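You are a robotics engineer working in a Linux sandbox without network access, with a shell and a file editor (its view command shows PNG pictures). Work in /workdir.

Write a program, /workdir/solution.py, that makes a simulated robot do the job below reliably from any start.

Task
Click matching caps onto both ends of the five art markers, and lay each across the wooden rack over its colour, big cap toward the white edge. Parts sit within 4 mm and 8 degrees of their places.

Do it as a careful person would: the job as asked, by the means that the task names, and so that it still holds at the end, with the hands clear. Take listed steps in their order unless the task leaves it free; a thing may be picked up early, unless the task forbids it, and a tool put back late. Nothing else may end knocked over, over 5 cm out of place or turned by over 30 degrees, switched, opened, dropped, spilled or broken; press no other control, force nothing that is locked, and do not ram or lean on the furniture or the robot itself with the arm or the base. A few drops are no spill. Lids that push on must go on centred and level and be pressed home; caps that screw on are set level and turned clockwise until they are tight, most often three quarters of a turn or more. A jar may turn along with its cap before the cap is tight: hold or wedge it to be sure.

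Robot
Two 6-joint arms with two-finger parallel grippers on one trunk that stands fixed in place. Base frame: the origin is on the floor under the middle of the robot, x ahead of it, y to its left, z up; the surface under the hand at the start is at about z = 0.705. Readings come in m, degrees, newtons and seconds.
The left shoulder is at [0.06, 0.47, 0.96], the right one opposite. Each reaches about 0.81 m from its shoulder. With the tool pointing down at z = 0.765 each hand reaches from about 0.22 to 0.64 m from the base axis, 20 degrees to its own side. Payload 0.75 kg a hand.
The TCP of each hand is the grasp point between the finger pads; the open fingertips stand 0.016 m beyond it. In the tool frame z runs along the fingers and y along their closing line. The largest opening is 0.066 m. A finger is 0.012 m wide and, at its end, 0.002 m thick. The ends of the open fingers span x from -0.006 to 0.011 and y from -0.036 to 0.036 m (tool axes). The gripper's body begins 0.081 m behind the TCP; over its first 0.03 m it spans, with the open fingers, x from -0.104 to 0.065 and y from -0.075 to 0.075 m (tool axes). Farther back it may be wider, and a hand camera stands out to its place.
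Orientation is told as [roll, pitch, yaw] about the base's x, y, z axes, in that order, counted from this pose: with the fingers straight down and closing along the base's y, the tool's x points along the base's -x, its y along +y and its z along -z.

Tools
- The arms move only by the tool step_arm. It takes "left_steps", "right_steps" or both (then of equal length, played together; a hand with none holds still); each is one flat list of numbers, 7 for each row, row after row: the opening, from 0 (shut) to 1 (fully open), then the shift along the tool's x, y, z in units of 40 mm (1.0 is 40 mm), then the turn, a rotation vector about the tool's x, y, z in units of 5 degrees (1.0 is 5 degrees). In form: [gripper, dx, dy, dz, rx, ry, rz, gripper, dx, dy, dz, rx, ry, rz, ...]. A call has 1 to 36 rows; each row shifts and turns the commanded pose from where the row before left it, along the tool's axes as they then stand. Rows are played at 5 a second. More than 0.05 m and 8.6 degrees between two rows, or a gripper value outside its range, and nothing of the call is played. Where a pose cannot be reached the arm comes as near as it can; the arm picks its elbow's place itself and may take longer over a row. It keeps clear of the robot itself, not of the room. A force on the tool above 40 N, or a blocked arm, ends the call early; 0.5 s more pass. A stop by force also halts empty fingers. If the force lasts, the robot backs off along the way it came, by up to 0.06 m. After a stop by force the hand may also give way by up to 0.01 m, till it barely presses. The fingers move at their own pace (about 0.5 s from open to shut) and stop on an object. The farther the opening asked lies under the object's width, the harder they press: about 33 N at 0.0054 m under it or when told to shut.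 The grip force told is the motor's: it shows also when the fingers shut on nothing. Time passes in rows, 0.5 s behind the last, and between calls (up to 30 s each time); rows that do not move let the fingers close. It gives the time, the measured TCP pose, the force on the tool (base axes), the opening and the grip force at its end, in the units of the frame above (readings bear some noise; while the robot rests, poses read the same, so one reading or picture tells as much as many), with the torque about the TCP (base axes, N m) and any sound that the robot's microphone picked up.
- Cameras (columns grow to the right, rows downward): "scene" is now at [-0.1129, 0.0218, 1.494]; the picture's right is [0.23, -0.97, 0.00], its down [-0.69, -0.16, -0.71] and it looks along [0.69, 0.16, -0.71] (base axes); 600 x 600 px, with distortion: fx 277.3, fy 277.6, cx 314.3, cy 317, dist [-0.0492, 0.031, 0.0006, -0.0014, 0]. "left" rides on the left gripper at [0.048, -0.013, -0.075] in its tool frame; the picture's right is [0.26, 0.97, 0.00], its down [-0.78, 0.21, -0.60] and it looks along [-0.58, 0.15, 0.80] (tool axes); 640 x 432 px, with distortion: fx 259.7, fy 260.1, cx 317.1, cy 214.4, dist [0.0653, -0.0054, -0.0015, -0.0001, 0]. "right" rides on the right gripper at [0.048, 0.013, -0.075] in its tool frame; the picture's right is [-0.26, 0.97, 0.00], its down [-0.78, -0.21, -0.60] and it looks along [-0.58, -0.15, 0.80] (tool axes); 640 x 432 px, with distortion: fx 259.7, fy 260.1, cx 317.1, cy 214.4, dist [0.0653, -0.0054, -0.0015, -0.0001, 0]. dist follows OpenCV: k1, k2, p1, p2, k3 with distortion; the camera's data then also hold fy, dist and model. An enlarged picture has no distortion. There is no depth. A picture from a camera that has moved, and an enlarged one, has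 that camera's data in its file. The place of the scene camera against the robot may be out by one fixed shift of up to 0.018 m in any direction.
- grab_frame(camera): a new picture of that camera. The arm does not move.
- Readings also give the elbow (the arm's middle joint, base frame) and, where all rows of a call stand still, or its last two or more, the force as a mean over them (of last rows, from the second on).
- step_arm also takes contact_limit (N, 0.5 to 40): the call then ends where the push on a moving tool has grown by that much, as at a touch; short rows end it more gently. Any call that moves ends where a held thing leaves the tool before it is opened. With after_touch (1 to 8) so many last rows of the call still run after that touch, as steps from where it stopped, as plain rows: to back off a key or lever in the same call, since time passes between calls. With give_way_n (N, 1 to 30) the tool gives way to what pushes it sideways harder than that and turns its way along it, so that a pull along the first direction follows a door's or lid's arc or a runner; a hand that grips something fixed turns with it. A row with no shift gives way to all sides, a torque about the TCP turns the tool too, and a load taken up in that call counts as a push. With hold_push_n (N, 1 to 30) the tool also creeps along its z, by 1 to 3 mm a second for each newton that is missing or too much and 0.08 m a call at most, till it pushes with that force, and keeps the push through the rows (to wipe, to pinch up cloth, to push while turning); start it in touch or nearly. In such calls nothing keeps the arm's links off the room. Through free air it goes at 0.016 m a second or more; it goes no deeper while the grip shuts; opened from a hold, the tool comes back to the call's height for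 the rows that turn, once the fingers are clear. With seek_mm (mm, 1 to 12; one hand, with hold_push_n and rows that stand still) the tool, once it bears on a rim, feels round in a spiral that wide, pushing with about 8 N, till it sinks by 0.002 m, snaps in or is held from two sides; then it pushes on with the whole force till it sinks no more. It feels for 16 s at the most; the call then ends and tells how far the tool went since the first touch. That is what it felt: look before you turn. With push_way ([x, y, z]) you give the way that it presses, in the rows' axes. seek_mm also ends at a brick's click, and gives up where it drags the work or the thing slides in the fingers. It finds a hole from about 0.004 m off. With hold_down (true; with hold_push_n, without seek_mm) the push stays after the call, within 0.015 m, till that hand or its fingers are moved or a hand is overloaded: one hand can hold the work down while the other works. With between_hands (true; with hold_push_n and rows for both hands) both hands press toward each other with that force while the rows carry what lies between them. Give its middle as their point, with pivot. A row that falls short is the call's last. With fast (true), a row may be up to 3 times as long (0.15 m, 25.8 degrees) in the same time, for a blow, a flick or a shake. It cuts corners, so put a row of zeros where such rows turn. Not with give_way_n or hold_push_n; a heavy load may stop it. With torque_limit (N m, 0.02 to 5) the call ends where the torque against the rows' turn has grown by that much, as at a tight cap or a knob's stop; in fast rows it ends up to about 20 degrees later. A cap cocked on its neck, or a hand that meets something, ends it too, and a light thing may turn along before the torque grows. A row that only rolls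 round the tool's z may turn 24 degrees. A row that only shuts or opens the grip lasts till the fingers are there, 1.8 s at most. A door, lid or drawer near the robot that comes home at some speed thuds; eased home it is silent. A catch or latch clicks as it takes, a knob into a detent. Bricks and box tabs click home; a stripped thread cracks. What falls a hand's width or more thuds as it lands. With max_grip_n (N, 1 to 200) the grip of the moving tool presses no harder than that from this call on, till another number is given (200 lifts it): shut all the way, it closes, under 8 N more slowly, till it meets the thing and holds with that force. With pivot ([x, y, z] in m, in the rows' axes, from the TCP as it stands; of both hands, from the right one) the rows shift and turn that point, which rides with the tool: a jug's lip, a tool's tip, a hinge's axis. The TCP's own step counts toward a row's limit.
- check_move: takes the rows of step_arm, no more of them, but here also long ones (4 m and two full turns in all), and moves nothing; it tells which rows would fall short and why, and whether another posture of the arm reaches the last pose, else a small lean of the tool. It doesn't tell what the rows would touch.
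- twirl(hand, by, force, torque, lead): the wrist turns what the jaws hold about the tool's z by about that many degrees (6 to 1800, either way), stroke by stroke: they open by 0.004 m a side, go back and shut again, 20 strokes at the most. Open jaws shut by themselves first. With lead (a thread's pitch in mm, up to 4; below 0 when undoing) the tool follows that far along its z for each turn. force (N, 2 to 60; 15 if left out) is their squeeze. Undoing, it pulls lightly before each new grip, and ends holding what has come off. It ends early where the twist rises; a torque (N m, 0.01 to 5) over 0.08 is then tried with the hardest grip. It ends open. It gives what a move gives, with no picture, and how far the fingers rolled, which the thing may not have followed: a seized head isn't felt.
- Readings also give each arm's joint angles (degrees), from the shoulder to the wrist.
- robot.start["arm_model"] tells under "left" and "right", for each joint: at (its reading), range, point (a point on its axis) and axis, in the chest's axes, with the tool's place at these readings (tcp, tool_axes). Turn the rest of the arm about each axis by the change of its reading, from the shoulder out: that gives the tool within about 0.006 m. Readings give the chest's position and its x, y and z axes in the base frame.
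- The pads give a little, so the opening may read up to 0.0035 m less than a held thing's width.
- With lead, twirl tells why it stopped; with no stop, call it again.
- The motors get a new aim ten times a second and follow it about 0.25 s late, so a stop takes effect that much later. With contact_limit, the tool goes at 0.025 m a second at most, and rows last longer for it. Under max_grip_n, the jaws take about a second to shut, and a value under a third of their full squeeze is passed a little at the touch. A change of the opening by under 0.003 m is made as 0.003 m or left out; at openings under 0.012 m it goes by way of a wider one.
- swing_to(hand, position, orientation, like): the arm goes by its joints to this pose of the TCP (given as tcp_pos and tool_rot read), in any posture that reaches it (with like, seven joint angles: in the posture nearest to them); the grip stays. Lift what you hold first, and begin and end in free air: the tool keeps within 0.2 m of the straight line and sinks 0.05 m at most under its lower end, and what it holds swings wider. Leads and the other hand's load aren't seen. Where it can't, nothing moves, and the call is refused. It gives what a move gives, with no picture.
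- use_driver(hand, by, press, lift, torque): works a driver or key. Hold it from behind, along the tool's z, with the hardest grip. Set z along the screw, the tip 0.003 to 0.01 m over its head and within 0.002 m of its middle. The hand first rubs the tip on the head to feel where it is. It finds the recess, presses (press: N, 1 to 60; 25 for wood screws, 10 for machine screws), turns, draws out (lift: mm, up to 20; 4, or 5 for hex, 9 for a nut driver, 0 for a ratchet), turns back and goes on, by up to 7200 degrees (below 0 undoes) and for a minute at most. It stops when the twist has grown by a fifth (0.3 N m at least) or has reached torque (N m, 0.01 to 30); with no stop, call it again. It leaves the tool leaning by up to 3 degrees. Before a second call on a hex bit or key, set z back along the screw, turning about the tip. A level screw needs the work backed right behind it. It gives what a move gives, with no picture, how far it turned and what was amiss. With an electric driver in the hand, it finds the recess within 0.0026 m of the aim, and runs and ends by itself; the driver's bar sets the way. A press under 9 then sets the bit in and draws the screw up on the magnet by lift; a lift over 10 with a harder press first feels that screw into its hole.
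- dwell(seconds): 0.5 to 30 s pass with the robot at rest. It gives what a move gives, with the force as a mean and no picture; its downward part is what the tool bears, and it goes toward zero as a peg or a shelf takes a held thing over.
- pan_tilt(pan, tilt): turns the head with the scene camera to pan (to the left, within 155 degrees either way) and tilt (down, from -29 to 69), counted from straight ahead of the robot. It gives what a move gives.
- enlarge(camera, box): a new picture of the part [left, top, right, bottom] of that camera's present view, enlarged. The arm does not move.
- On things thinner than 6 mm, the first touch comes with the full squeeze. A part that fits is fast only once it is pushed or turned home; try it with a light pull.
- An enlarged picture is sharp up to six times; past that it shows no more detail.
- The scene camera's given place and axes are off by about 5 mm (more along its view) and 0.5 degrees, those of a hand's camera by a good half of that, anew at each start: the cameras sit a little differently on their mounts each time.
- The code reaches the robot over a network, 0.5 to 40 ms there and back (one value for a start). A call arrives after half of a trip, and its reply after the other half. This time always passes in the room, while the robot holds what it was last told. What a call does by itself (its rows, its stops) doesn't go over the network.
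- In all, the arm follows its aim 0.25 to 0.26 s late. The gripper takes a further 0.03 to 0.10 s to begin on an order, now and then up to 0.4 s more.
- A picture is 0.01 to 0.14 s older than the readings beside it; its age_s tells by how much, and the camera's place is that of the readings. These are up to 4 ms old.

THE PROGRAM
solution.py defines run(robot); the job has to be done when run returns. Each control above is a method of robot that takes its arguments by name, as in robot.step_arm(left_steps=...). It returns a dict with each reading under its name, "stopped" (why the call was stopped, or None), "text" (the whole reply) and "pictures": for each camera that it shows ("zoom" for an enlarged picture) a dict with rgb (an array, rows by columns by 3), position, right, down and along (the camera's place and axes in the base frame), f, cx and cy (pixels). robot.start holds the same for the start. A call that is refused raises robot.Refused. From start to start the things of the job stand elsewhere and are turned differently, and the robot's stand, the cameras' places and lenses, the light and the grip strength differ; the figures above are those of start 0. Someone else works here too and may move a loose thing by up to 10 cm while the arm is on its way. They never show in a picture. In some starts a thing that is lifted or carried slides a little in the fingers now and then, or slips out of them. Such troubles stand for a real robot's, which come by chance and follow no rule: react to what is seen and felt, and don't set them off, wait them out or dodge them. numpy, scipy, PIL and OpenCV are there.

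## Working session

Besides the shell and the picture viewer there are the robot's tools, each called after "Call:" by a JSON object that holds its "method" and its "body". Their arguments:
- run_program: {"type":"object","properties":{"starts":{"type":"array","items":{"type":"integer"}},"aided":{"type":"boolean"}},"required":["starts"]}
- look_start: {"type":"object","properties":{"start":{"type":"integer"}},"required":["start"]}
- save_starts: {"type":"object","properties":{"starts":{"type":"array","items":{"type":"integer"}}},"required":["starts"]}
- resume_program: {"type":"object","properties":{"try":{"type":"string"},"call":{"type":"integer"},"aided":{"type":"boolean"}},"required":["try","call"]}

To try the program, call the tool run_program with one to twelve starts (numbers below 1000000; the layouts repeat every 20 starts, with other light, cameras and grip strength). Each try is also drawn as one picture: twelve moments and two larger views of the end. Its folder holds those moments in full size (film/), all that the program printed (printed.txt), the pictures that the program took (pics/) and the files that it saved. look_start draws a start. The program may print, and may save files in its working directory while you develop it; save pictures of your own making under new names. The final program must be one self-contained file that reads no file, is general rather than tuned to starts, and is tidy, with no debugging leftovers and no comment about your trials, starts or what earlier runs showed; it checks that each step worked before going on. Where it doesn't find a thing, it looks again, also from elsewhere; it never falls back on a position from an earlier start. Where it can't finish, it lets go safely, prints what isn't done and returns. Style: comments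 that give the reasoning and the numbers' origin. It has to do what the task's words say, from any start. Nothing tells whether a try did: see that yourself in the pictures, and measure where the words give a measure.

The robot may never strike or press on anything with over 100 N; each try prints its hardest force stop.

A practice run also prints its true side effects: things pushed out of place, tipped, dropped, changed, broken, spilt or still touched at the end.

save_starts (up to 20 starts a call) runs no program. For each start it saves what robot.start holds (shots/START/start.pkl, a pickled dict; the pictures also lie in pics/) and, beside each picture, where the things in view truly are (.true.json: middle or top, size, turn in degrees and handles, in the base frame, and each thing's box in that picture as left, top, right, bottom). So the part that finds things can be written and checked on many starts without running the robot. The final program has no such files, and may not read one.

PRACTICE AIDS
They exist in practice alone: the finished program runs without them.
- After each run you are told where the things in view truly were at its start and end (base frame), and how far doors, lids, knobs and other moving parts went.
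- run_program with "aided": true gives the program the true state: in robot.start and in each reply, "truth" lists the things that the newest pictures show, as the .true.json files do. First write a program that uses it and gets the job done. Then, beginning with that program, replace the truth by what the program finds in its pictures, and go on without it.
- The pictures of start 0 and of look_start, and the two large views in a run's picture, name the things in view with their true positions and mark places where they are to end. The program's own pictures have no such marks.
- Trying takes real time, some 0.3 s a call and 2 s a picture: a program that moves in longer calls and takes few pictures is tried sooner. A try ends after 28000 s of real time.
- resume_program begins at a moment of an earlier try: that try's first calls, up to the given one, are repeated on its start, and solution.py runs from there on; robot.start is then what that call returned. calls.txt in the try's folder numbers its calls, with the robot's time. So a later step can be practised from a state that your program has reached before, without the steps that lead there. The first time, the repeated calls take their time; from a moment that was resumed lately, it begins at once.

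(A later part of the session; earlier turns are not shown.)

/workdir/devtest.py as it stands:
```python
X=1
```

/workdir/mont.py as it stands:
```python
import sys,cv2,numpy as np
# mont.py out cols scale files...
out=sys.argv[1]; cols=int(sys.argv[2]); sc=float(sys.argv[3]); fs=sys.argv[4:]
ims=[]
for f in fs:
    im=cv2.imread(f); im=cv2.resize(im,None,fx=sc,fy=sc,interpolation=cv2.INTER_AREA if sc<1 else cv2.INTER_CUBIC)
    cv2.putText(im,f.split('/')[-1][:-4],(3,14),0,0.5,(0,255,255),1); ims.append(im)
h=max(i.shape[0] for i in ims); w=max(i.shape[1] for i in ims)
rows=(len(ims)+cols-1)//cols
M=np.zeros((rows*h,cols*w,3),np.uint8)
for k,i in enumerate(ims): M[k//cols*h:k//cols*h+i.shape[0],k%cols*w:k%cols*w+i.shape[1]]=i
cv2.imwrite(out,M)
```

View /workdir/m.png

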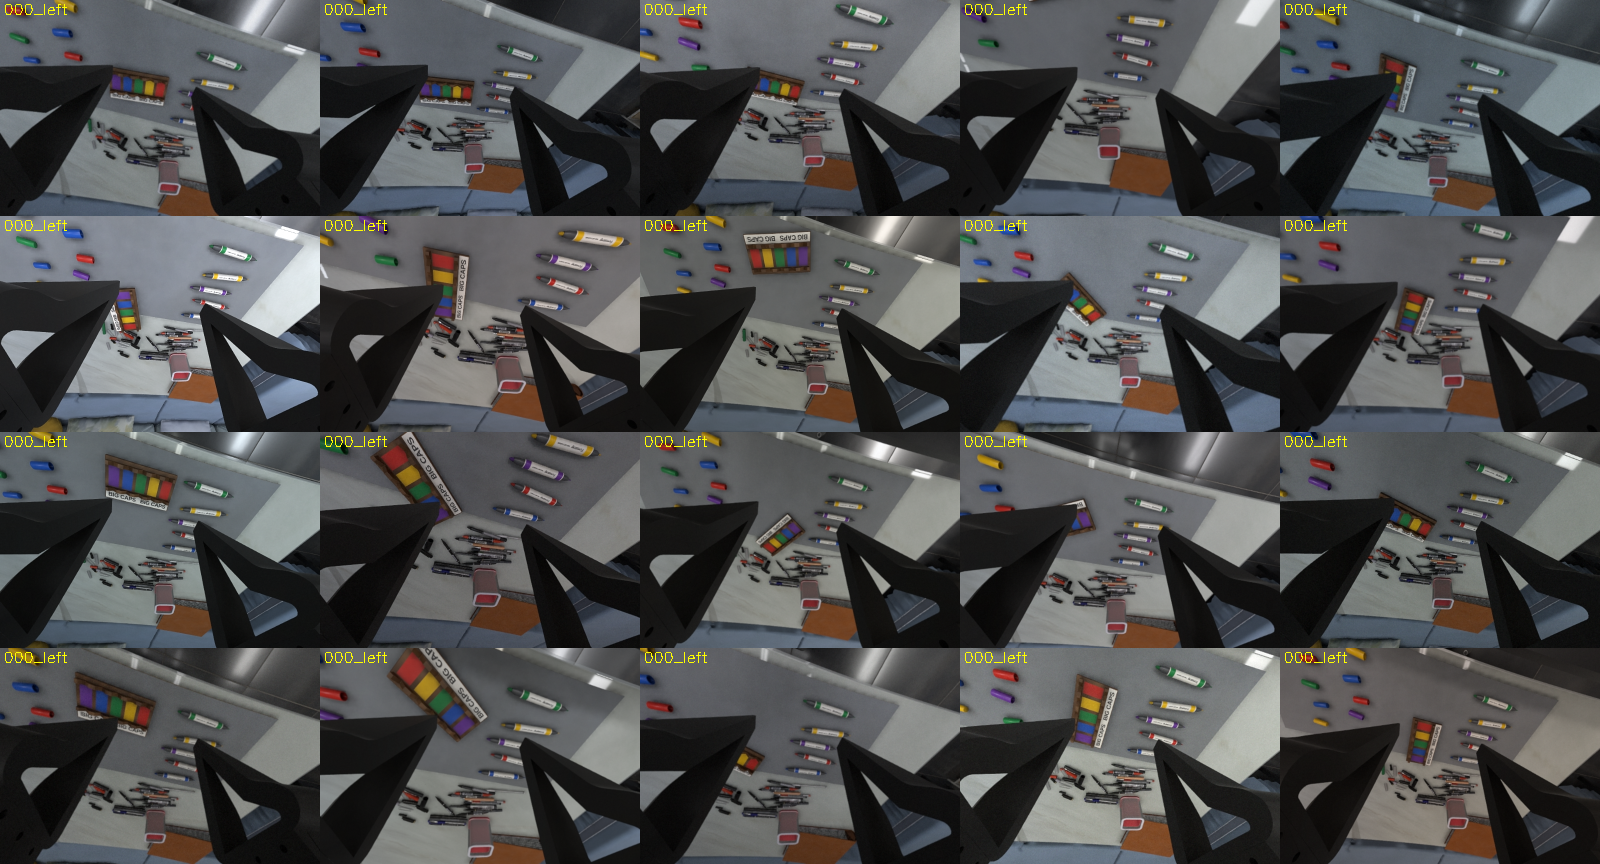

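View /workdir/m2.png

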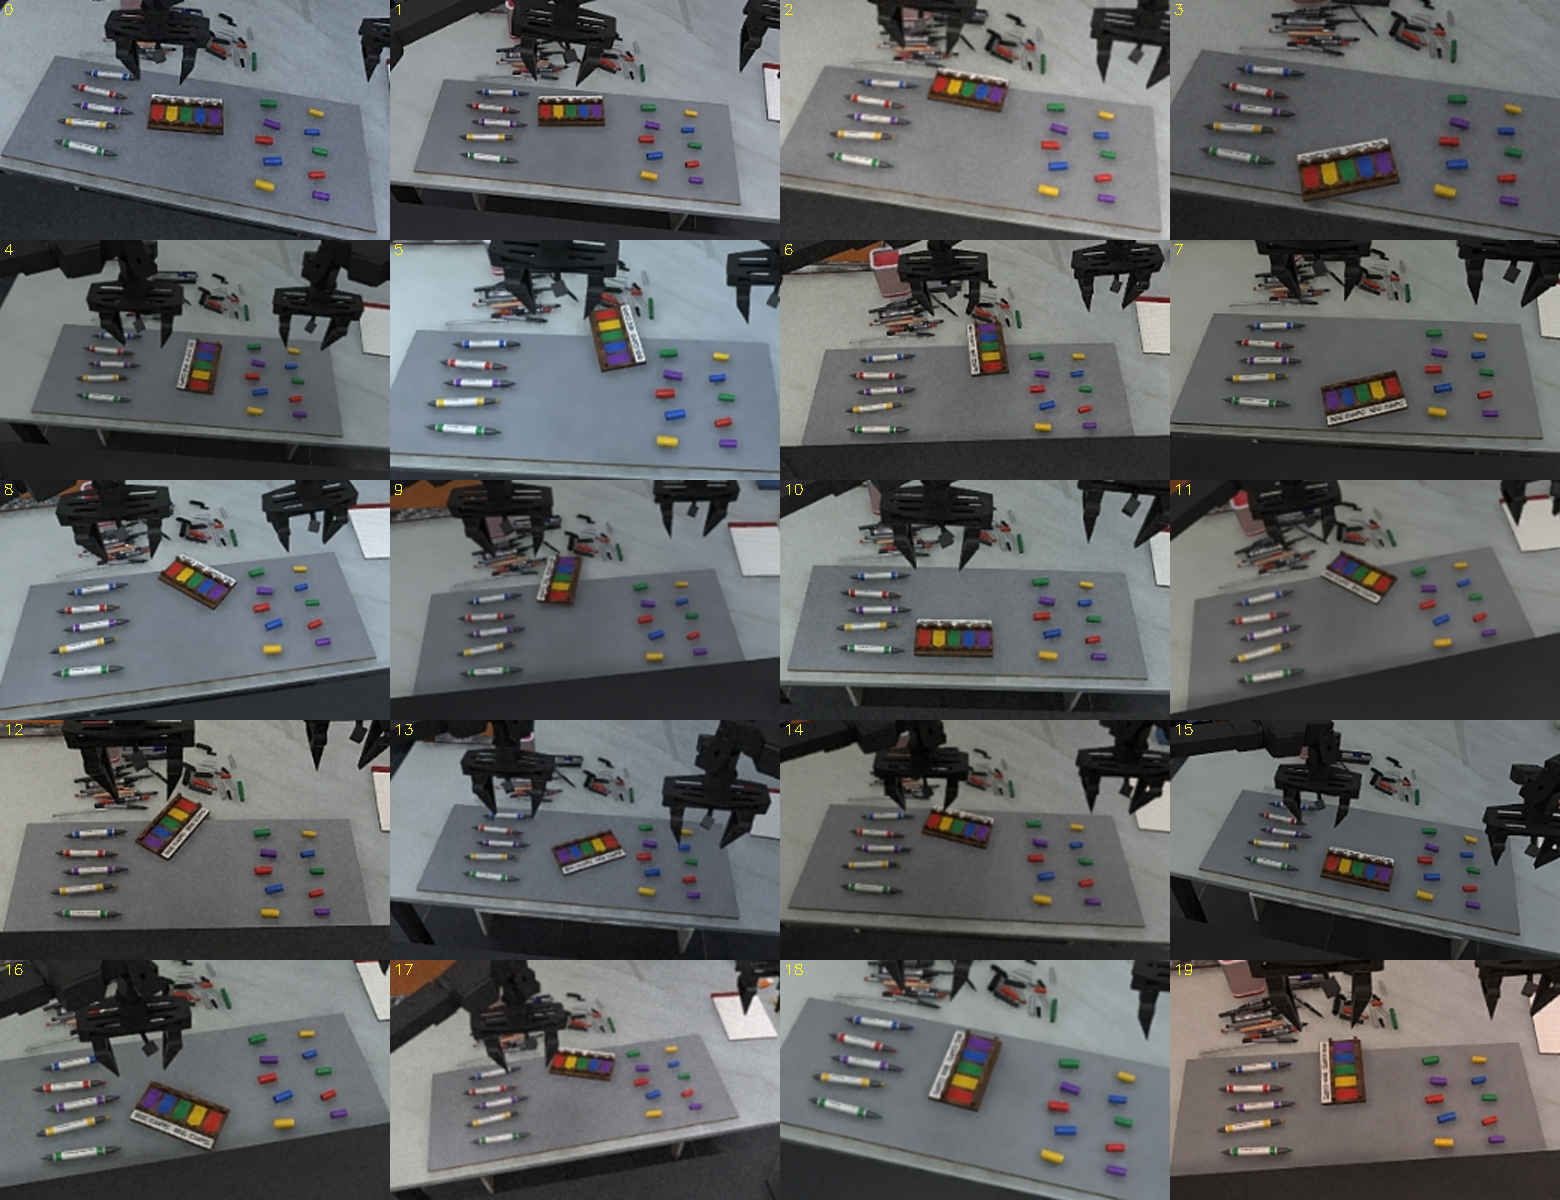

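```bash
cd /workdir; rm devtest.py; cat > dev.py <<'E'
import numpy as np, pickle, cv2
from scipy.spatial.transform import Rotation as Rot
R0=np.diag([-1.,1.,-1.])
def rotv(v): return Rot.from_rotvec(v).as_matrix()
def logr(R): return Rot.from_matrix(R).as_rotvec()
def pose(R,p):
    T=np.eye(4); T[:3,:3]=R; T[:3,3]=p; return T
def inv(T): return pose(T[:3,:3].T,-T[:3,:3].T@T[:3,3])
def rpy(r): return Rot.from_euler('xyz',r,degrees=True).as_matrix()@R0
def read_pose(r,s): return pose(rpy(r[s+'_tool_rot']),r[s+'_tcp_pos'])
def down(yaw,tilt=0):
    return rpy([0,0,yaw])@rotv([0,np.radians(tilt),0])
J=[0,1,3,4,5,6]
class Kin:
    def __init__(s,start,side):
        m=start['arm_model'][side]; c=np.array(start['chest position'])
        s.q0=np.radians(np.array(m['at'])[J]); s.pt=np.array(m['point'])[J]+c
        s.ax=np.array(m['axis'])[J]; s.ax/=np.linalg.norm(s.ax,axis=1)[:,None]
        u,_,vt=np.linalg.svd(np.array(m['tool_axes']).T)
        s.T0=pose(u@vt,np.array(m['tcp'])+c); s.rng=np.radians(np.array(m['range'])[J])
    def fk(s,q,jac=False):
        T=np.eye(4); A=[];P=[]
        for a,p,d in zip(s.ax,s.pt,q-s.q0):
            A.append(T[:3,:3]@a); P.append(T[:3,:3]@p+T[:3,3])
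            R=rotv(a*d); T=T@pose(R,p-R@p)
        T=T@s.T0
        if not jac: return T
        A=np.array(A); return T,np.vstack([np.cross(A,T[:3,3]-np.array(P)).T,A.T])
    def ik(s,T,q):
        q=np.array(q,float)
        for i in range(60):
            F,Jm=s.fk(q,True); e=np.r_[T[:3,3]-F[:3,3],logr(T[:3,:3]@F[:3,:3].T)]
            if np.abs(e).max()<1e-6: break
            d=np.linalg.solve(Jm.T@Jm+1e-6*np.eye(6),Jm.T@e); q+=d*min(1,0.3/np.abs(d).max())
        return q
class Bot:
    def __init__(s,robot):
        s.robot=robot; s.r=robot.start; s.log=[]
        s.cmd={k:read_pose(s.r,k) for k in('left','right')}; s.grip={'left':1.,'right':1.}
        s.kin={k:Kin(s.r,k) for k in s.cmd} if 'arm_model' in s.r else None
    def q(s,k): return np.radians(np.array(s.r[k+'_joint angles'])[J])
    def T(s,k): return read_pose(s.r,k)
    def go(s,left=None,right=None,gl=None,gr=None,step=0.03,ang=7,still=0,**kw):
        tg={'left':left,'right':right}; g={'left':gl,'right':gr}
        act=[k for k in tg if tg[k] is not None or g[k] is not None]; n=1
        for k in act:
            if tg[k] is None: tg[k]=s.cmd[k]
            if g[k] is not None: s.grip[k]=g[k]
            n=max(n,int(np.ceil(np.linalg.norm(tg[k][:3,3]-s.cmd[k][:3,3])/step)),int(np.ceil(np.degrees(np.linalg.norm(logr(s.cmd[k][:3,:3].T@tg[k][:3,:3])))/ang)))
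        rows={}
        for k in act:
            A=s.cmd[k]; w=logr(A[:3,:3].T@tg[k][:3,:3]); L=[]; P=A
            for i in range(1,n+1):
                B=pose(A[:3,:3]@rotv(w*i/n),A[:3,3]+(tg[k][:3,3]-A[:3,3])*i/n); D=inv(P)@B; P=B
                L.append([s.grip[k],*(D[:3,3]/0.04),*(np.degrees(logr(D[:3,:3]))/5)])
            L+=[[s.grip[k],0,0,0,0,0,0]]*still
            rows[k]=L; s.cmd[k]=tg[k].copy()
        for i in range(0,n+still,36):
            s.r=s.robot.step_arm(**{k+'_steps':[float(x) for r in rows[k][i:i+36] for x in r] for k in act},**kw)
            if s.r['stopped']: print('STOP',s.r['stopped'])
        s.note('go'); return s.r
    def note(s,kind,**kw):
        s.log.append(dict(kind=kind,r={k:v for k,v in s.r.items() if k!='pictures'},cmd={k:v.copy() for k,v in s.cmd.items()},**kw))
    def snap(s,cam,box=None):
        r=s.robot.grab_frame(camera=cam) if box is None else s.robot.enlarge(camera=cam,box=[int(x) for x in box])
        p=list(r['pictures'].values())[0]; s.note('pic',pic=p,cam=cam,truth=r.get('truth')); return p
    def save(s): pickle.dump(dict(start=s.robot.start,log=s.log),open('log.pkl','wb'))
E
cat > solution.py <<'E'
import sys; sys.path.insert(0,'/workdir')
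from dev import *
def run(robot):
    b=Bot(robot); rng=np.random.default_rng(0)
    tr={t['name']:t for t in robot.start['truth']}
    rk=np.array(tr['wooden marker rack']['centre']); mk=np.array(tr['purple art marker']['centre']); cp=np.array(tr['big red art marker cap']['centre'])
    PL=pose(down(0),[0.25,0.55,0.98]); PR=pose(down(0),[0.25,-0.55,0.98])
    b.go(PL,PR)
    mid=(mk+cp)/2
    d=mid-robot.start['pictures']['scene']['position']
    b.r=robot.pan_tilt(pan=float(np.degrees(np.arctan2(d[1],d[0]))),tilt=float(np.degrees(np.arctan2(-d[2],np.hypot(*d[:2])))))
    p=b.snap('scene')
    def px(P):
        d=P-p['position']; return np.array([d@p['right'],d@p['down']])/(d@p['along'])*p['f']+[p['cx'],p['cy']]
    for P in (mk,rk,cp+[0,-0.05,0]):
        c=px(P); b.snap('scene',[c[0]-50,c[1]-50,c[0]+50,c[1]+50])
    for side,c in (('left',mk),('right',cp+[0,-0.05,0])):
        sg=1 if side=='left' else -1
        for yaw,tilt,off in [(0,0,(-.03,0,.14)),(90,0,(0,0,.14)),(90,25,(0,0,.14)),(90,-25,(0,0,.14)),(0,0,(-.1,-.15,.14)),(-90,0,(0,0,.14)),(-90,-25,(0,0,.14)),(-90,25,(0,0,.12)),(-90,0,(0,-.1,.10)),(-90,0,(0,0.,.10)),(0,0,(-0.03,0,.08)),(90,0,(0,0,.06))]:
            T=pose(down(yaw*sg,tilt),c+np.array(off)*[1,sg,1])
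            b.go(**{side:T},still=1); b.snap(side)
            for i in range(5):
                sc=rng.choice([0.002,0.005,0.012])
                T2=pose(rotv(rng.normal(0,sc*3,3))@T[:3,:3],T[:3,3]+rng.normal(0,sc,3)); b.go(**{side:T2},still=int(rng.integers(0,3)))
        b.go(**{side:pose(down(0),c+[0,0,0.2])})
        b.go(**{side:PL if side=='left' else PR})
    b.save()
E
```

```text
(no output)
```

Call:
{"method": "run_program", "body": {"starts": [0,4,7], "aided": true}}

```text
start 0: the program ran to its end; ended at 198 s after 178 calls; force stops 0; side effects: none; picture: runs/005_start0/film.png
truly, at the start (base frame, m): wooden marker rack middle [0.455, 0.094, 0.726], turned 7.0 degrees; red art marker middle [0.472, 0.295, 0.721], turned 92.0 degrees; yellow art marker middle [0.381, 0.29, 0.721], turned 101.0 degrees; green art marker middle [0.32, 0.275, 0.721], turned 93.0 degrees; blue art marker middle [0.529, 0.28, 0.721], turned 99.0 degrees; purple art marker middle [0.427, 0.27, 0.721], turned 97.0 degrees; big red art marker cap middle [0.42, -0.083, 0.722], turned 101.0 degrees; small red art marker cap middle [0.36, -0.191, 0.721], turned 105.0 degrees; big yellow art marker cap middle [0.314, -0.088, 0.722], turned 90.0 degrees; small yellow art marker cap middle [0.518, -0.195, 0.721], turned 82.0 degrees; big green art marker cap middle [0.523, -0.088, 0.722], turned 105.0 degrees; small green art marker cap middle [0.417, -0.2, 0.721], turned 86.0 degrees; big blue art marker cap middle [0.372, -0.102, 0.722], turned 111.0 degrees; small blue art marker cap middle [0.463, -0.185, 0.721], turned 100.0 degrees; big purple art marker cap middle [0.465, -0.098, 0.722], turned 86.0 degrees; small purple art marker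 cap middle [0.316, -0.197, 0.721], turned 90.0 degrees
truly, at the end (base frame, m): wooden marker rack middle [0.455, 0.094, 0.726], turned 7.0 degrees; red art marker middle [0.472, 0.295, 0.721], turned 92.0 degrees; yellow art marker middle [0.381, 0.29, 0.721], turned 101.0 degrees; green art marker middle [0.32, 0.275, 0.721], turned 93.0 degrees; blue art marker middle [0.529, 0.28, 0.721], turned 99.0 degrees; purple art marker middle [0.427, 0.27, 0.721], turned 97.0 degrees; big red art marker cap middle [0.42, -0.083, 0.722], turned 101.0 degrees; small red art marker cap middle [0.36, -0.191, 0.721], turned 105.0 degrees; big yellow art marker cap middle [0.314, -0.088, 0.722], turned 90.0 degrees; small yellow art marker cap middle [0.518, -0.195, 0.721], turned 82.0 degrees; big green art marker cap middle [0.523, -0.088, 0.722], turned 105.0 degrees; small green art marker cap middle [0.417, -0.2, 0.721], turned 86.0 degrees; big blue art marker cap middle [0.372, -0.102, 0.722], turned 111.0 degrees; small blue art marker cap middle [0.463, -0.185, 0.721], turned 100.0 degrees; big purple art marker cap middle [0.465, -0.098, 0.722], turned 86.0 degrees; small purple art marker cap middle [0.316, -0.197, 0.721], turned 90.0 degrees

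start 4: the program ran to its end; ended at 202 s after 178 calls; force stops 0; side effects: none; picture: runs/005_start4/film.png
truly, at the start (base frame, m): wooden marker rack middle [0.491, 0.025, 0.726], turned 84.0 degrees; red art marker middle [0.52, 0.266, 0.721], turned 90.0 degrees; yellow art marker middle [0.429, 0.262, 0.721], turned 100.0 degrees; green art marker middle [0.368, 0.247, 0.721], turned 91.0 degrees; blue art marker middle [0.577, 0.251, 0.721], turned 98.0 degrees; purple art marker middle [0.475, 0.241, 0.721], turned 96.0 degrees; big red art marker cap middle [0.466, -0.111, 0.722], turned 99.0 degrees; small red art marker cap middle [0.406, -0.219, 0.721], turned 105.0 degrees; big yellow art marker cap middle [0.36, -0.116, 0.722], turned 88.0 degrees; small yellow art marker cap middle [0.564, -0.224, 0.721], turned 82.0 degrees; big green art marker cap middle [0.569, -0.117, 0.722], turned 103.0 degrees; small green art marker cap middle [0.463, -0.229, 0.721], turned 86.0 degrees; big blue art marker cap middle [0.418, -0.131, 0.722], turned 109.0 degrees; small blue art marker cap middle [0.509, -0.214, 0.721], turned 100.0 degrees; big purple art marker cap middle [0.511, -0.126, 0.722], turned 84.0 degrees; small purple art marker cap middle [0.362, -0.225, 0.721], turned 90.0 degrees
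truly, at the end (base frame, m): wooden marker rack middle [0.491, 0.025, 0.726], turned 84.0 degrees; red art marker middle [0.52, 0.266, 0.721], turned 90.0 degrees; yellow art marker middle [0.429, 0.262, 0.721], turned 100.0 degrees; green art marker middle [0.368, 0.247, 0.721], turned 91.0 degrees; blue art marker middle [0.577, 0.251, 0.721], turned 98.0 degrees; purple art marker middle [0.475, 0.241, 0.721], turned 96.0 degrees; big red art marker cap middle [0.466, -0.111, 0.722], turned 99.0 degrees; small red art marker cap middle [0.406, -0.219, 0.721], turned 105.0 degrees; big yellow art marker cap middle [0.36, -0.116, 0.722], turned 88.0 degrees; small yellow art marker cap middle [0.564, -0.224, 0.721], turned 82.0 degrees; big green art marker cap middle [0.569, -0.117, 0.722], turned 103.0 degrees; small green art marker cap middle [0.463, -0.229, 0.721], turned 86.0 degrees; big blue art marker cap middle [0.418, -0.131, 0.722], turned 109.0 degrees; small blue art marker cap middle [0.509, -0.214, 0.721], turned 100.0 degrees; big purple art marker cap middle [0.511, -0.126, 0.722], turned 84.0 degrees; small purple art marker cap middle [0.362, -0.225, 0.721], turned 90.0 degrees

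start 7: the program ran to its end; ended at 198 s after 178 calls; force stops 0; side effects: none; picture: runs/005_start7/film.png
truly, at the start (base frame, m): wooden marker rack middle [0.341, 0.086, 0.726], turned -162.0 degrees; red art marker middle [0.466, 0.318, 0.721], turned 78.0 degrees; yellow art marker middle [0.376, 0.312, 0.721], turned 87.0 degrees; green art marker middle [0.315, 0.296, 0.721], turned 79.0 degrees; blue art marker middle [0.524, 0.304, 0.721], turned 85.0 degrees; purple art marker middle [0.422, 0.292, 0.721], turned 83.0 degrees; big red art marker cap middle [0.419, -0.061, 0.722], turned 83.0 degrees; small red art marker cap middle [0.361, -0.169, 0.721], turned 105.0 degrees; big yellow art marker cap middle [0.313, -0.067, 0.722], turned 73.0 degrees; small yellow art marker cap middle [0.519, -0.172, 0.721], turned 81.0 degrees; big green art marker cap middle [0.522, -0.064, 0.722], turned 86.0 degrees; small green art marker cap middle [0.418, -0.178, 0.721], turned 85.0 degrees; big blue art marker cap middle [0.372, -0.081, 0.722], turned 93.0 degrees; small blue art marker cap middle [0.464, -0.163, 0.721], turned 100.0 degrees; big purple art marker cap middle [0.464, -0.075, 0.722], turned 69.0 degrees; small purple art marker cap middle [0.317, -0.176, 0.721], turned 89.0 degrees
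truly, at the end (base frame, m): wooden marker rack middle [0.341, 0.086, 0.726], turned -162.0 degrees; red art marker middle [0.466, 0.318, 0.721], turned 78.0 degrees; yellow art marker middle [0.376, 0.312, 0.721], turned 87.0 degrees; green art marker middle [0.315, 0.296, 0.721], turned 79.0 degrees; blue art marker middle [0.524, 0.304, 0.721], turned 85.0 degrees; purple art marker middle [0.422, 0.292, 0.721], turned 83.0 degrees; big red art marker cap middle [0.419, -0.061, 0.722], turned 83.0 degrees; small red art marker cap middle [0.361, -0.169, 0.721], turned 105.0 degrees; big yellow art marker cap middle [0.313, -0.067, 0.722], turned 73.0 degrees; small yellow art marker cap middle [0.519, -0.172, 0.721], turned 81.0 degrees; big green art marker cap middle [0.522, -0.064, 0.722], turned 86.0 degrees; small green art marker cap middle [0.418, -0.178, 0.721], turned 85.0 degrees; big blue art marker cap middle [0.372, -0.081, 0.722], turned 93.0 degrees; small blue art marker cap middle [0.464, -0.163, 0.721], turned 100.0 degrees; big purple art marker cap middle [0.464, -0.075, 0.722], turned 69.0 degrees; small purple art marker cap middle [0.317, -0.176, 0.721], turned 89.0 degrees
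```

```bash
cd /workdir; ls -d runs/*; R=$(ls -d runs/*start0 | tail -1); cat $R/printed.txt; python3 mont.py m.png 5 0.5 $(ls $R/pics/*.png | tail -28)
```

```text
runs/002_start1
runs/003_start0
runs/004_start0
runs/005_start0
runs/005_start4
runs/005_start7
```

View /workdir/m.png

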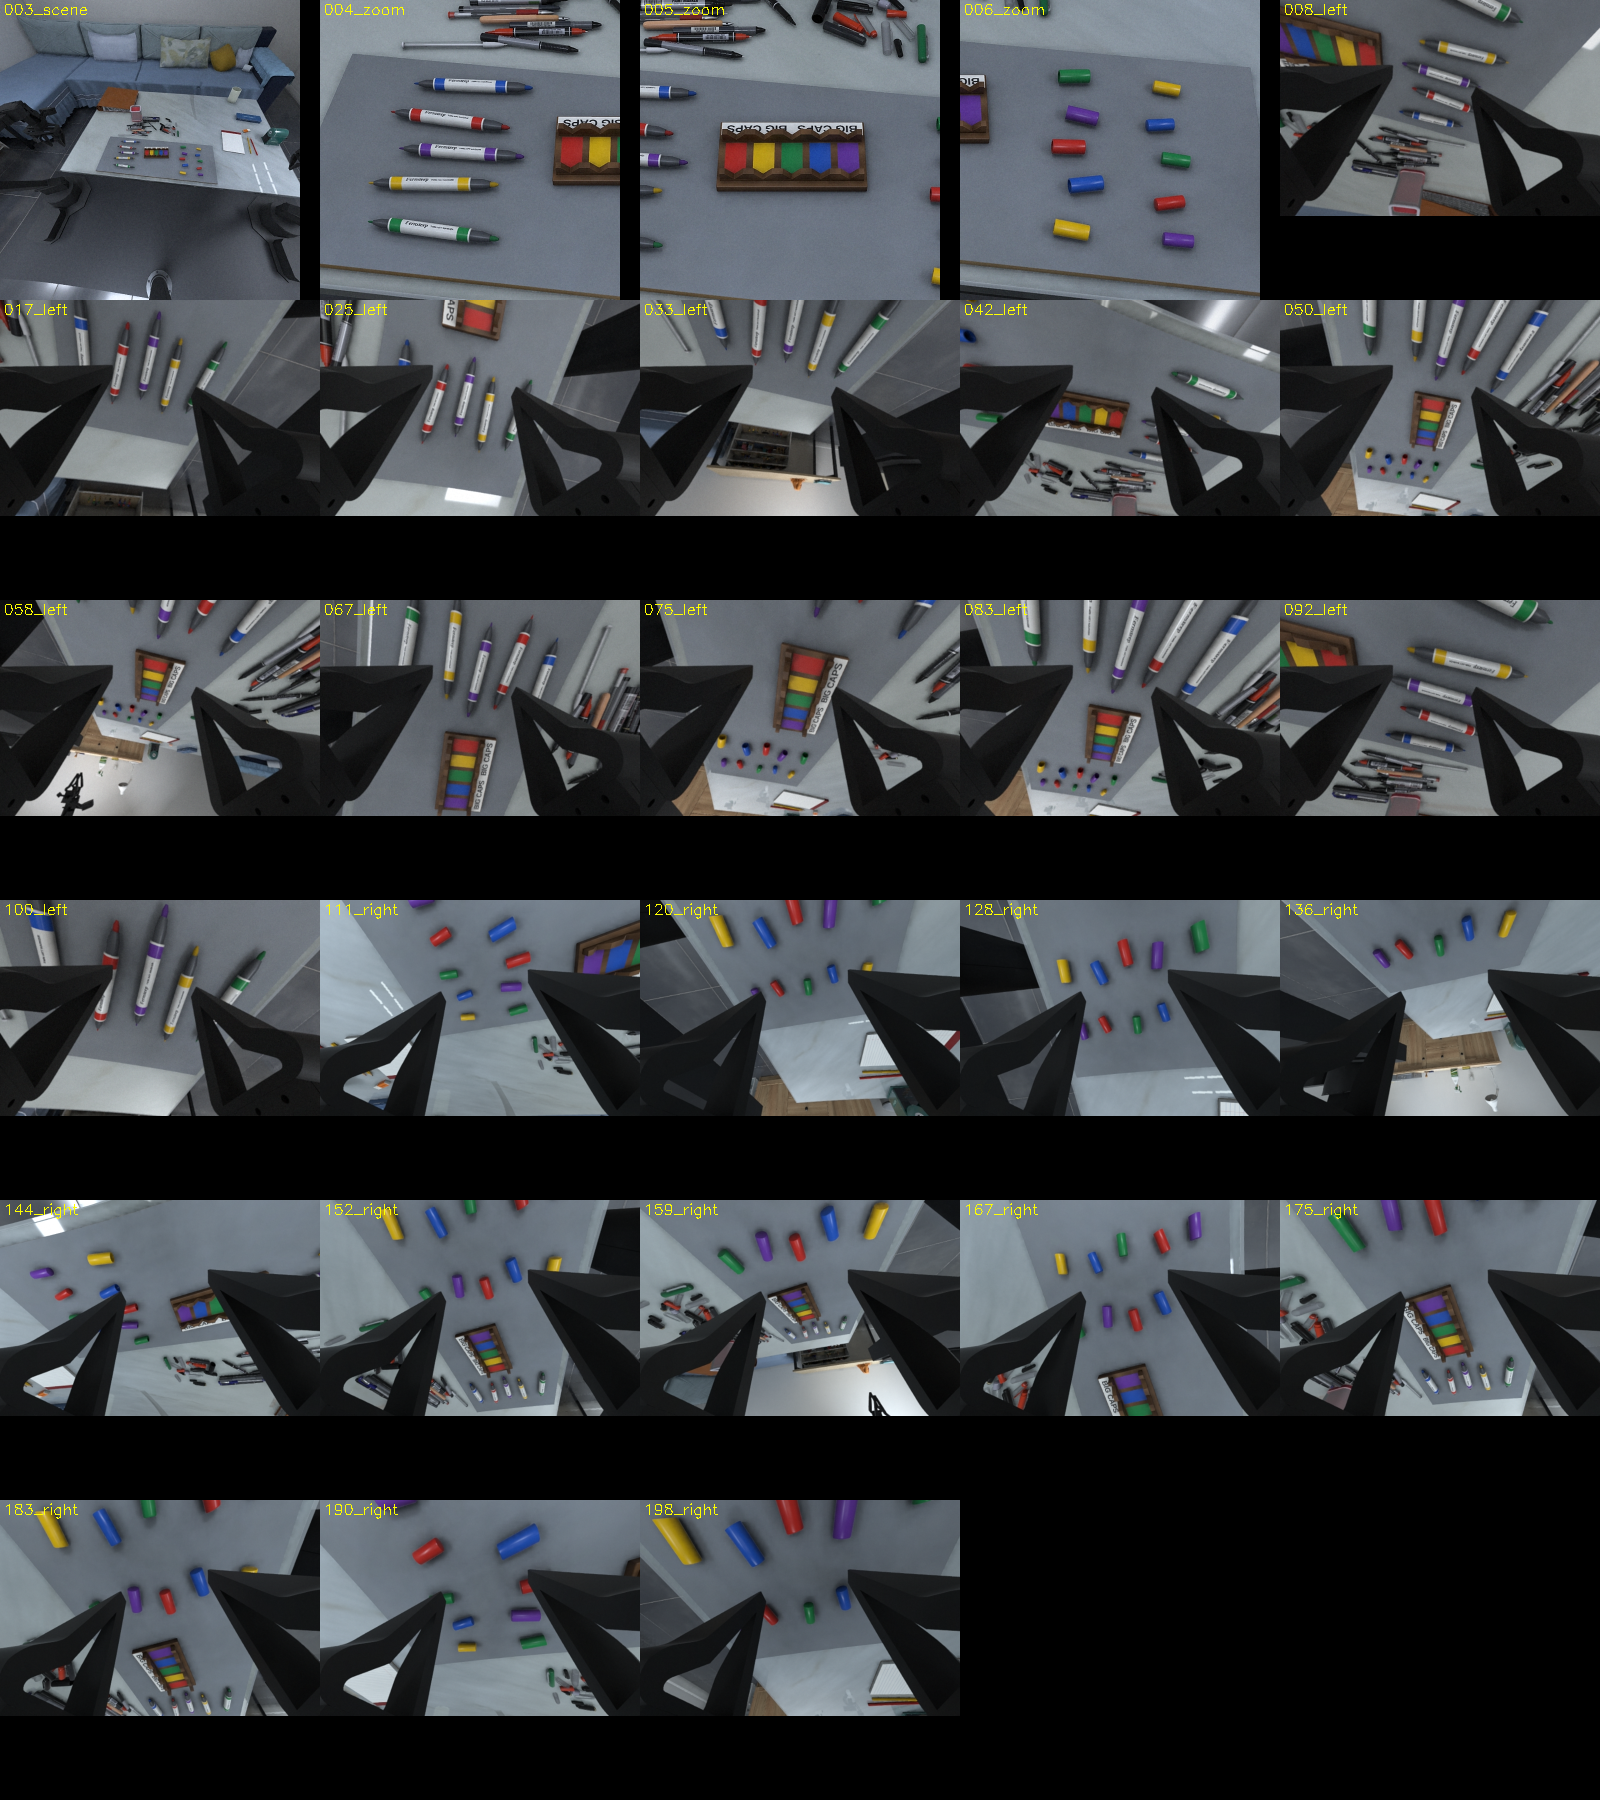

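```bash
cd /workdir; cat > an1.py <<'E'
from dev import *
np.set_printoptions(precision=2,suppress=True,linewidth=200)
for run in ['005_start0','005_start4','005_start7']:
  D=pickle.load(open(f'runs/{run}/log.pkl','rb'))
  for side in ('left','right'):
    K=Kin(D['start'],side); prev=None; rows=[]; fkerr=[]
    for e in D['log']:
        if e['kind']!='go': continue
        r=e['r']; q=np.radians(np.array(r[side+'_joint angles'])[J]); T=read_pose(r,side)
        F,Jm=K.fk(q,True); fkerr.append(np.r_[(F[:3,3]-T[:3,3])*1000,np.degrees(logr(F[:3,:3]@T[:3,:3].T))])
        q2=K.ik(T,q); qc=K.ik(e['cmd'][side],q)
        tau=Jm.T@np.r_[r[side+'_contact_force'],r[side+'_ft_torque']]
        if prev is not None and np.abs(qc-prev[1]).max()>1e-4: rows.append(np.r_[np.degrees(qc-q2),np.degrees(q2-prev[0]),tau])
        prev=(q2,qc)
    rows=np.array(rows); print(run,side,'fk err mean',np.mean(fkerr,0),'std',np.std(fkerr,0))
    for j in range(6):
        e,m,t=rows[:,j],rows[:,6+j],rows[:,12+j]
        up=m>0.15; dn=m<-0.15
        k=np.polyfit(np.radians(e),t,1)
        print('  j',j,'up %.2f+-%.2f dn %.2f+-%.2f'%(e[up].mean(),e[up].std(),e[dn].mean(),e[dn].std()),' k',k,'res %.2f'%np.std(t-np.polyval(k,np.radians(e))))
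    if run=='005_start0' and side=='left': print(rows[:24,:12])
E
python3 an1.py
```

```text
005_start0 left fk err mean [-0.1   0.18 -0.06  0.    0.02  0.  ] std [0.21 0.22 0.26 0.05 0.05 0.05]
  j 0 up 0.17+-0.13 dn -0.16+-0.17  k [-42.96  -0.16] res 0.57
  j 1 up 0.85+-0.18 dn -1.02+-0.23  k [-14.68   0.61] res 1.18
  j 2 up 0.04+-0.28 dn -0.69+-0.27  k [-348.16   -1.61] res 2.21
  j 3 up -0.41+-0.27 dn -0.65+-0.26  k [1.38 0.03] res 0.27
  j 4 up 0.20+-0.24 dn -0.22+-0.27  k [126.25   0.11] res 1.90
  j 5 up 0.42+-0.32 dn 0.03+-0.36  k [-1.87  0.01] res 0.06
[[  0.16   0.58  -1.15  -0.48   0.69   0.34  53.91  44.14 -23.58  -0.49 -20.67  53.96]
 [ -0.05  -1.19  -1.    -0.14   0.66   0.18  -0.33  -0.51  -0.17   0.71   3.33  -0.71]
 [  0.05   0.77  -0.48  -0.45  -0.33   0.26   3.89   1.4   -1.55  -1.03  -5.33   3.12]
 [ -0.18  -1.28   0.4   -0.48   0.14   0.16  -5.58  -0.07   2.2    1.33  -0.14  -5.85]
 [  0.21   0.11  -0.52  -0.63   0.27   0.47   2.02  -0.02  -1.21  -0.55   2.3    3.48]
 [  0.13  -1.01   0.56  -0.82  -0.51   0.32   0.07  -0.     0.02  -0.86   0.16   0.25]
 [ -0.36   0.89  -0.6   -0.2    0.03   0.14  -1.65   2.97  -6.41   0.13   2.76  87.79]
 [ -0.13   1.07  -0.94  -0.19   0.06   0.34  -0.18   0.43  -2.34   0.5    1.66   0.28]
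 [ -0.19  -0.02  -0.99  -0.66   0.46   0.04  -3.34  -0.02  -1.19  -1.41   3.5   -3.55]
 [  0.22   0.67   0.43  -0.37  -0.4    0.61   3.85   0.15   1.5    0.16  -4.84   4.19]
 [  0.06  -0.97  -0.11  -0.47   0.49   0.02   2.45  -1.04   0.74  -1.86   1.02   2.45]
 [ -0.65   0.84   0.21  -0.03  -0.14  -0.77  -3.13   2.29   0.06   2.01  -2.58  -1.5 ]
 [ -0.14  -1.22   0.03  -0.61  -0.14   0.13 -10.98  -2.79  10.03  33.45  -8.05 -34.02]
 [  0.34   0.86  -1.03  -1.11   0.49   1.16   0.13   0.39  -2.42  -0.77   0.94   0.64]
 [ -0.22  -1.15   0.2   -0.16  -0.12  -0.18   0.02  -0.05   2.11   0.37  -0.63  -0.06]
 [ -0.15  -1.32  -0.05  -1.03  -0.19   0.82  -2.1   -2.02   3.67  -0.3   -0.84   0.02]
 [  0.11   0.83  -1.2   -0.63   0.09   0.18   1.53  -0.08  -2.26   1.01  -0.02  -1.09]
 [  0.3    0.27  -0.78  -0.77   0.09   0.92   0.07   0.14  -0.32   0.42   0.45  -0.14]
 [  0.2    0.98  -0.8   -0.46   0.53   0.35  20.29  11.85 -21.18 -53.34  28.06  49.07]
 [  0.15   0.9   -0.76  -0.33   0.34  -0.36   0.07   0.11  -0.22  -0.03   0.06  -0.14]
 [ -0.26   0.69  -0.45  -0.48   0.13  -0.3    0.03   0.33  -0.75  -0.     0.79  -0.02]
 [  0.01   0.55   0.43  -0.35  -0.25   0.31   0.34   0.04   0.07  -0.02   0.02   0.44]
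 [  0.09   0.43   0.    -0.32  -0.07   0.08   0.04  -0.02   0.14   0.    -0.11   0.07]
 [ -0.33   0.56  -0.41  -0.46  -0.09   0.04  -0.78   2.14  -0.57  -0.86  -0.5    0.64]]
005_start0 right fk err mean [-0.1   0.32  0.06  0.01  0.01  0.01] std [0.24 0.21 0.26 0.04 0.05 0.05]
  j 0 up 0.04+-0.12 dn -0.25+-0.13  k [-127.41   -0.33] res 0.72
  j 1 up 0.34+-0.47 dn -1.90+-0.53  k [35.39  1.23] res 1.41
  j 2 up 0.75+-0.50 dn -0.07+-0.68  k [-212.34    1.56] res 3.96
  j 3 up 0.42+-0.34 dn 0.21+-0.25  k [-2.38  0.  ] res 0.23
  j 4 up 0.18+-0.39 dn -0.27+-0.34  k [118.2    0.31] res 3.14
  j 5 up -0.05+-0.21 dn -0.41+-0.27  k [-1.54 -0.01] res 0.03
005_start4 left fk err mean [-0.12 -0.01  0.19 -0.   -0.01 -0.  ] std [0.19 0.24 0.27 0.05 0.05 0.04]
  j 0 up 0.20+-0.10 dn -0.11+-0.18  k [-46.16  -0.17] res 0.64
  j 1 up 0.53+-0.17 dn -1.67+-0.29  k [-8.58  0.75] res 1.29
  j 2 up 0.31+-0.28 dn -0.36+-0.26  k [-422.45    0.03] res 2.40
  j 3 up -0.43+-0.31 dn -0.70+-0.21  k [-6.25 -0.05] res 0.25
  j 4 up 0.31+-0.23 dn -0.08+-0.22  k [177.65  -0.31] res 2.27
  j 5 up 0.40+-0.25 dn 0.02+-0.31  k [-1.77  0.  ] res 0.05
005_start4 right fk err mean [-0.09  0.07  0.18  0.   -0.    0.  ] std [0.21 0.26 0.25 0.05 0.04 0.04]
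  j 0 up 0.22+-0.10 dn -0.09+-0.12  k [-123.91   -0.  ] res 0.78
  j 1 up 0.38+-0.79 dn -1.63+-0.53  k [50.41  1.29] res 1.44
  j 2 up 0.36+-0.35 dn -0.62+-0.46  k [-343.14   -0.53] res 3.24
  j 3 up 0.00+-0.32 dn -0.23+-0.22  k [-10.72  -0.  ] res 0.25
  j 4 up 0.32+-0.24 dn -0.15+-0.29  k [205.92  -0.08] res 3.21
  j 5 up 0.27+-0.23 dn -0.11+-0.27  k [-1.86 -0.  ] res 0.03
005_start7 left fk err mean [-0.13 -0.07  0.09 -0.01 -0.    0.  ] std [0.22 0.22 0.21 0.04 0.05 0.05]
  j 0 up 0.14+-0.11 dn -0.13+-0.14  k [-32.28  -0.14] res 0.54
  j 1 up 0.87+-0.14 dn -1.23+-0.22  k [-14.54   0.65] res 1.18
  j 2 up 0.15+-0.20 dn -0.59+-0.22  k [-434.45   -1.38] res 2.06
  j 3 up -0.53+-0.26 dn -0.72+-0.27  k [0.66 0.02] res 0.27
  j 4 up 0.26+-0.19 dn -0.23+-0.22  k [91.03 -0.07] res 2.06
  j 5 up 0.39+-0.31 dn 0.09+-0.27  k [-1.53 -0.  ] res 0.05
005_start7 right fk err mean [-0.18  0.03  0.13  0.    0.01 -0.  ] std [0.22 0.2  0.26 0.04 0.04 0.05]
  j 0 up 0.14+-0.08 dn -0.17+-0.10  k [-126.86   -0.18] res 0.72
  j 1 up 0.73+-0.28 dn -1.55+-0.67  k [43.89  1.06] res 1.63
  j 2 up 0.37+-0.38 dn -0.71+-0.47  k [-328.1    -0.71] res 2.94
  j 3 up 0.05+-0.30 dn -0.21+-0.23  k [-14.1   -0.04] res 0.22
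  j 4 up 0.43+-0.33 dn -0.08+-0.27  k [250.91  -0.46] res 2.99
  j 5 up 0.23+-0.24 dn -0.12+-0.21  k [-0.77 -0.01] res 0.03
```

```bash
cd /workdir; cat > an2.py <<'E'
from dev import *
from scipy.optimize import least_squares
np.set_printoptions(precision=2,suppress=True,linewidth=200)
for run in ['005_start0','005_start4','005_start7']:
  D=pickle.load(open(f'runs/{run}/log.pkl','rb'))
  for side in ('left','right'):
    K=Kin(D['start'],side); prev=None; rows=[]; Js=[]; dts=[]; t0=0; T0=read_pose(D['start'],side); taus=[]
    for e in D['log']:
        if e['kind']!='go': continue
        r=e['r']; q=np.radians(np.array(r[side+'_joint angles'])[J]); T=read_pose(r,side)
        F,Jm=K.fk(q,True)
        q2=K.ik(T,q); qc=K.ik(e['cmd'][side],q)
        if prev is not None and np.abs(qc-prev[1]).max()>1e-4:
            rows.append(np.r_[np.degrees(qc-q2),np.degrees(q2-prev[0])]); p=T[:3,3]-T0[:3,3]
            A=np.eye(6); A[:3,3:]=-np.array([[0,-p[2],p[1]],[p[2],0,-p[0]],[-p[1],p[0],0]])
            Js.append(np.linalg.solve(Jm,A)); dts.append(r['clock']-t0); taus.append(Jm.T@np.r_[r[side+'_contact_force'],r[side+'_ft_torque']])
        prev=(q2,qc); t0=r['clock']
    rows=np.array(rows); Js=np.array(Js); taus=np.array(taus); sg=np.sign(rows[:,6:])*(np.abs(rows[:,6:])>0.2)
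    def E(x): return rows[:,:6]+Js@np.r_[x[:3]*0.0573,x[3:6]]
    f=lambda x:((E(x)-sg*x[6:12]-x[12:18]*[0,1,1,0,1,0])*np.abs(sg)).ravel()
    s=least_squares(f,np.zeros(18),loss='soft_l1',f_scale=0.1); x=s.x
    res=f(x).reshape(-1,6)
    print(run,side,D['start'][side+'_tool_rot'],'E',x[:6],'d',x[6:12],'bias',x[12:],'res',np.sqrt((res**2).sum(0)/np.abs(sg).sum(0)))
    e=E(x)
    print('    k',[ '%.0f/%.2f'%(np.polyfit(np.radians(e[:,j]),taus[:,j],1)[0],np.corrcoef(e[:,j],taus[:,j])[0,1]) for j in range(6)])
    if run=='005_start0' and side=='left': print(np.c_[e,rows[:,6:],dts][:24])
E
python3 an2.py
```

```text
005_start0 left [0.5, 0.5, -0.1] E [ 0.55 -0.78  6.36 -0.79 -0.5   0.11] d [0.18 0.96 0.4  0.13 0.23 0.19] bias [-21.64  -0.69  -0.55  -0.     0.02   0.  ] res [0.16 0.23 0.25 0.19 0.24 0.29]
    k ['-42/-0.28', '-15/-0.19', '-363/-0.83', '3/0.05', '128/0.35', '-3/-0.28']
[[  0.15  -0.02  -1.34   0.04   0.65   0.14  53.91  44.14 -23.58  -0.49 -20.67  53.96   4.4 ]
 [ -0.07  -1.79  -1.19   0.37   0.62  -0.01  -0.33  -0.51  -0.17   0.71   3.33  -0.71   0.9 ]
 [  0.04   0.16  -0.71   0.02  -0.35   0.1    3.89   1.4   -1.55  -1.03  -5.33   3.12   1.3 ]
 [ -0.19  -1.87   0.21   0.09   0.11  -0.06  -5.58  -0.07   2.2    1.33  -0.14  -5.85   1.3 ]
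 [  0.19  -0.49  -0.72  -0.1    0.24   0.28   2.02  -0.02  -1.21  -0.55   2.3    3.48   0.9 ]
 [  0.11  -1.61   0.36  -0.3   -0.54   0.12   0.07  -0.     0.02  -0.86   0.16   0.25   1.1 ]
 [ -0.39   0.29  -0.79   0.33   0.    -0.05  -1.65   2.97  -6.41   0.13   2.76  87.79   3.3 ]
 [ -0.16   0.47  -1.14   0.33   0.05   0.16  -0.18   0.43  -2.34   0.5    1.66   0.28   0.7 ]
 [ -0.24  -0.6   -1.17  -0.1    0.43  -0.17  -3.34  -0.02  -1.19  -1.41   3.5   -3.55   1.2 ]
 [  0.19   0.07   0.23   0.15  -0.42   0.43   3.85   0.15   1.5    0.16  -4.84   4.19   1.3 ]
 [  0.03  -1.58  -0.33   0.     0.47  -0.13   2.45  -1.04   0.74  -1.86   1.02   2.45   0.9 ]
 [ -0.67   0.24   0.01   0.51  -0.16  -0.97  -3.13   2.29   0.06   2.01  -2.58  -1.5    1.1 ]
 [ -0.13  -1.76  -0.09   0.17  -0.03  -0.23 -10.98  -2.79  10.03  33.45  -8.05 -34.02   1.5 ]
 [  0.33   0.32  -1.15  -0.35   0.59   0.82   0.13   0.39  -2.42  -0.77   0.94   0.64   1.  ]
 [ -0.21  -1.69   0.08   0.62  -0.01  -0.54   0.02  -0.05   2.11   0.37  -0.63  -0.06   0.9 ]
 [ -0.13  -1.84  -0.16  -0.2   -0.08   0.42  -2.1   -2.02   3.67  -0.3   -0.84   0.02   1.1 ]
 [  0.1    0.3   -1.31   0.17   0.2   -0.19   1.53  -0.08  -2.26   1.01  -0.02  -1.09   1.1 ]
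 [  0.3   -0.26  -0.89   0.02   0.2    0.55   0.07   0.14  -0.32   0.42   0.45  -0.14   1.  ]
 [  0.19   0.36  -1.1   -0.11   0.54   0.27  20.29  11.85 -21.18 -53.34  28.06  49.07   2.3 ]
 [  0.13   0.28  -1.06   0.02   0.36  -0.44   0.07   0.11  -0.22  -0.03   0.06  -0.14   1.1 ]
 [ -0.28   0.08  -0.76  -0.13   0.15  -0.38   0.03   0.33  -0.75  -0.     0.79  -0.02   1.1 ]
 [ -0.    -0.07   0.13  -0.01  -0.23   0.24   0.34   0.04   0.07  -0.02   0.02   0.44   1.  ]
 [  0.08  -0.19  -0.31   0.02  -0.05   0.     0.04  -0.02   0.14   0.    -0.11   0.07   0.7 ]
 [ -0.34  -0.06  -0.72  -0.1   -0.07  -0.05  -0.78   2.14  -0.57  -0.86  -0.5    0.64   0.9 ]]
005_start0 right [-0.4, 0.4, 0.1] E [ 1.63  2.34  5.96  0.56 -1.02 -0.01] d [0.15 1.15 0.5  0.11 0.27 0.2 ] bias [-1.01 -1.05 -0.5  -0.   -0.06  0.  ] res [0.12 0.47 0.56 0.2  0.33 0.21]
    k ['-131/-0.49', '36/0.44', '-248/-0.64', '-5/-0.09', '177/0.39', '-2/-0.29']
005_start4 left [0.6, 0.4, -0.1] E [ 0.48 -0.55  8.46 -0.97 -0.7   0.11] d [0.17 1.12 0.38 0.16 0.21 0.22] bias [-56.    -1.43  -0.31  -0.     0.21   0.  ] res [0.1  0.3  0.25 0.18 0.23 0.2 ]
    k ['-59/-0.31', '-9/-0.12', '-441/-0.83', '-6/-0.09', '177/0.37', '-2/-0.24']
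005_start4 right [-0.5, 0.5, 0.1] E [ 0.73  0.24  2.09  0.48 -0.48 -0.05] d [0.16 1.15 0.51 0.11 0.27 0.21] bias [14.2  -0.89 -0.2   0.   -0.23  0.  ] res [0.11 0.72 0.41 0.2  0.26 0.21]
    k ['-114/-0.43', '50/0.54', '-344/-0.75', '-15/-0.24', '220/0.40', '-2/-0.27']
005_start7 left [0.5, 0.4, -0.1] E [-0.71  0.4   6.2  -0.75 -0.34  0.15] d [0.15 1.06 0.39 0.13 0.25 0.16] bias [37.8  -0.93 -0.13  0.    0.05  0.  ] res [0.11 0.23 0.21 0.2  0.21 0.22]
    k ['-31/-0.18', '-15/-0.20', '-440/-0.86', '-1/-0.01', '77/0.20', '-2/-0.17']
005_start7 right [-0.6, 0.4, 0.1] E [-0.7  -0.43  2.82  0.49 -0.4   0.02] d [0.17 1.17 0.54 0.15 0.25 0.2 ] bias [29.68 -0.88 -0.15  0.   -0.07  0.  ] res [0.07 0.53 0.42 0.2  0.29 0.17]
    k ['-126/-0.46', '44/0.45', '-335/-0.79', '-17/-0.30', '253/0.51', '-1/-0.09']
```

```bash
cd /workdir; cat > an3.py <<'E'
from dev import *
D=pickle.load(open('runs/005_start0/log.pkl','rb'))
P=[e for e in D['log'] if e['kind']=='pic']
tr={t['name']:t for t in D['start']['truth']}
def proj(p,X):
    d=X-p['position']; return np.stack([d@p['right'],d@p['down']],-1)/(d@p['along'])[...,None]*p['f']+[p['cx'],p['cy']]
def ortho(p,c,yaw,z,W,H,s=8):
    u,v=np.meshgrid((np.arange(W*s)-W*s/2)/s/1000,(np.arange(H*s)-H*s/2)/s/1000)
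    a=np.radians(yaw); X=np.stack([c[0]+u*np.cos(a)+v*np.sin(a),c[1]+u*np.sin(a)-v*np.cos(a),u*0+z],-1)
    m=proj(p,X).astype(np.float32); im=cv2.remap(p['rgb'][...,::-1],m[...,0],m[...,1],cv2.INTER_CUBIC).copy()
    for k in range(-W//20*10+10,W//2,10): cv2.line(im,(W*s//2+k*s,0),(W*s//2+k*s,12),(0,255,255),1); cv2.putText(im,str(k),(W*s//2+k*s,24),0,0.4,(0,255,255),1)
    for k in range(-H//20*10+10,H//2,10): cv2.line(im,(0,H*s//2+k*s),(12,H*s//2+k*s),(0,255,255),1)
    return im
a=ortho(P[1]['pic'],tr['purple art marker']['centre'],97,0.7215,190,40)
b=ortho(P[2]['pic'],tr['wooden marker rack']['centre'],97,0.722,190,130)
cv2.imwrite('m.png',np.vstack([a,b]))
E
python3 an3.py
```

```text
(no output)
```

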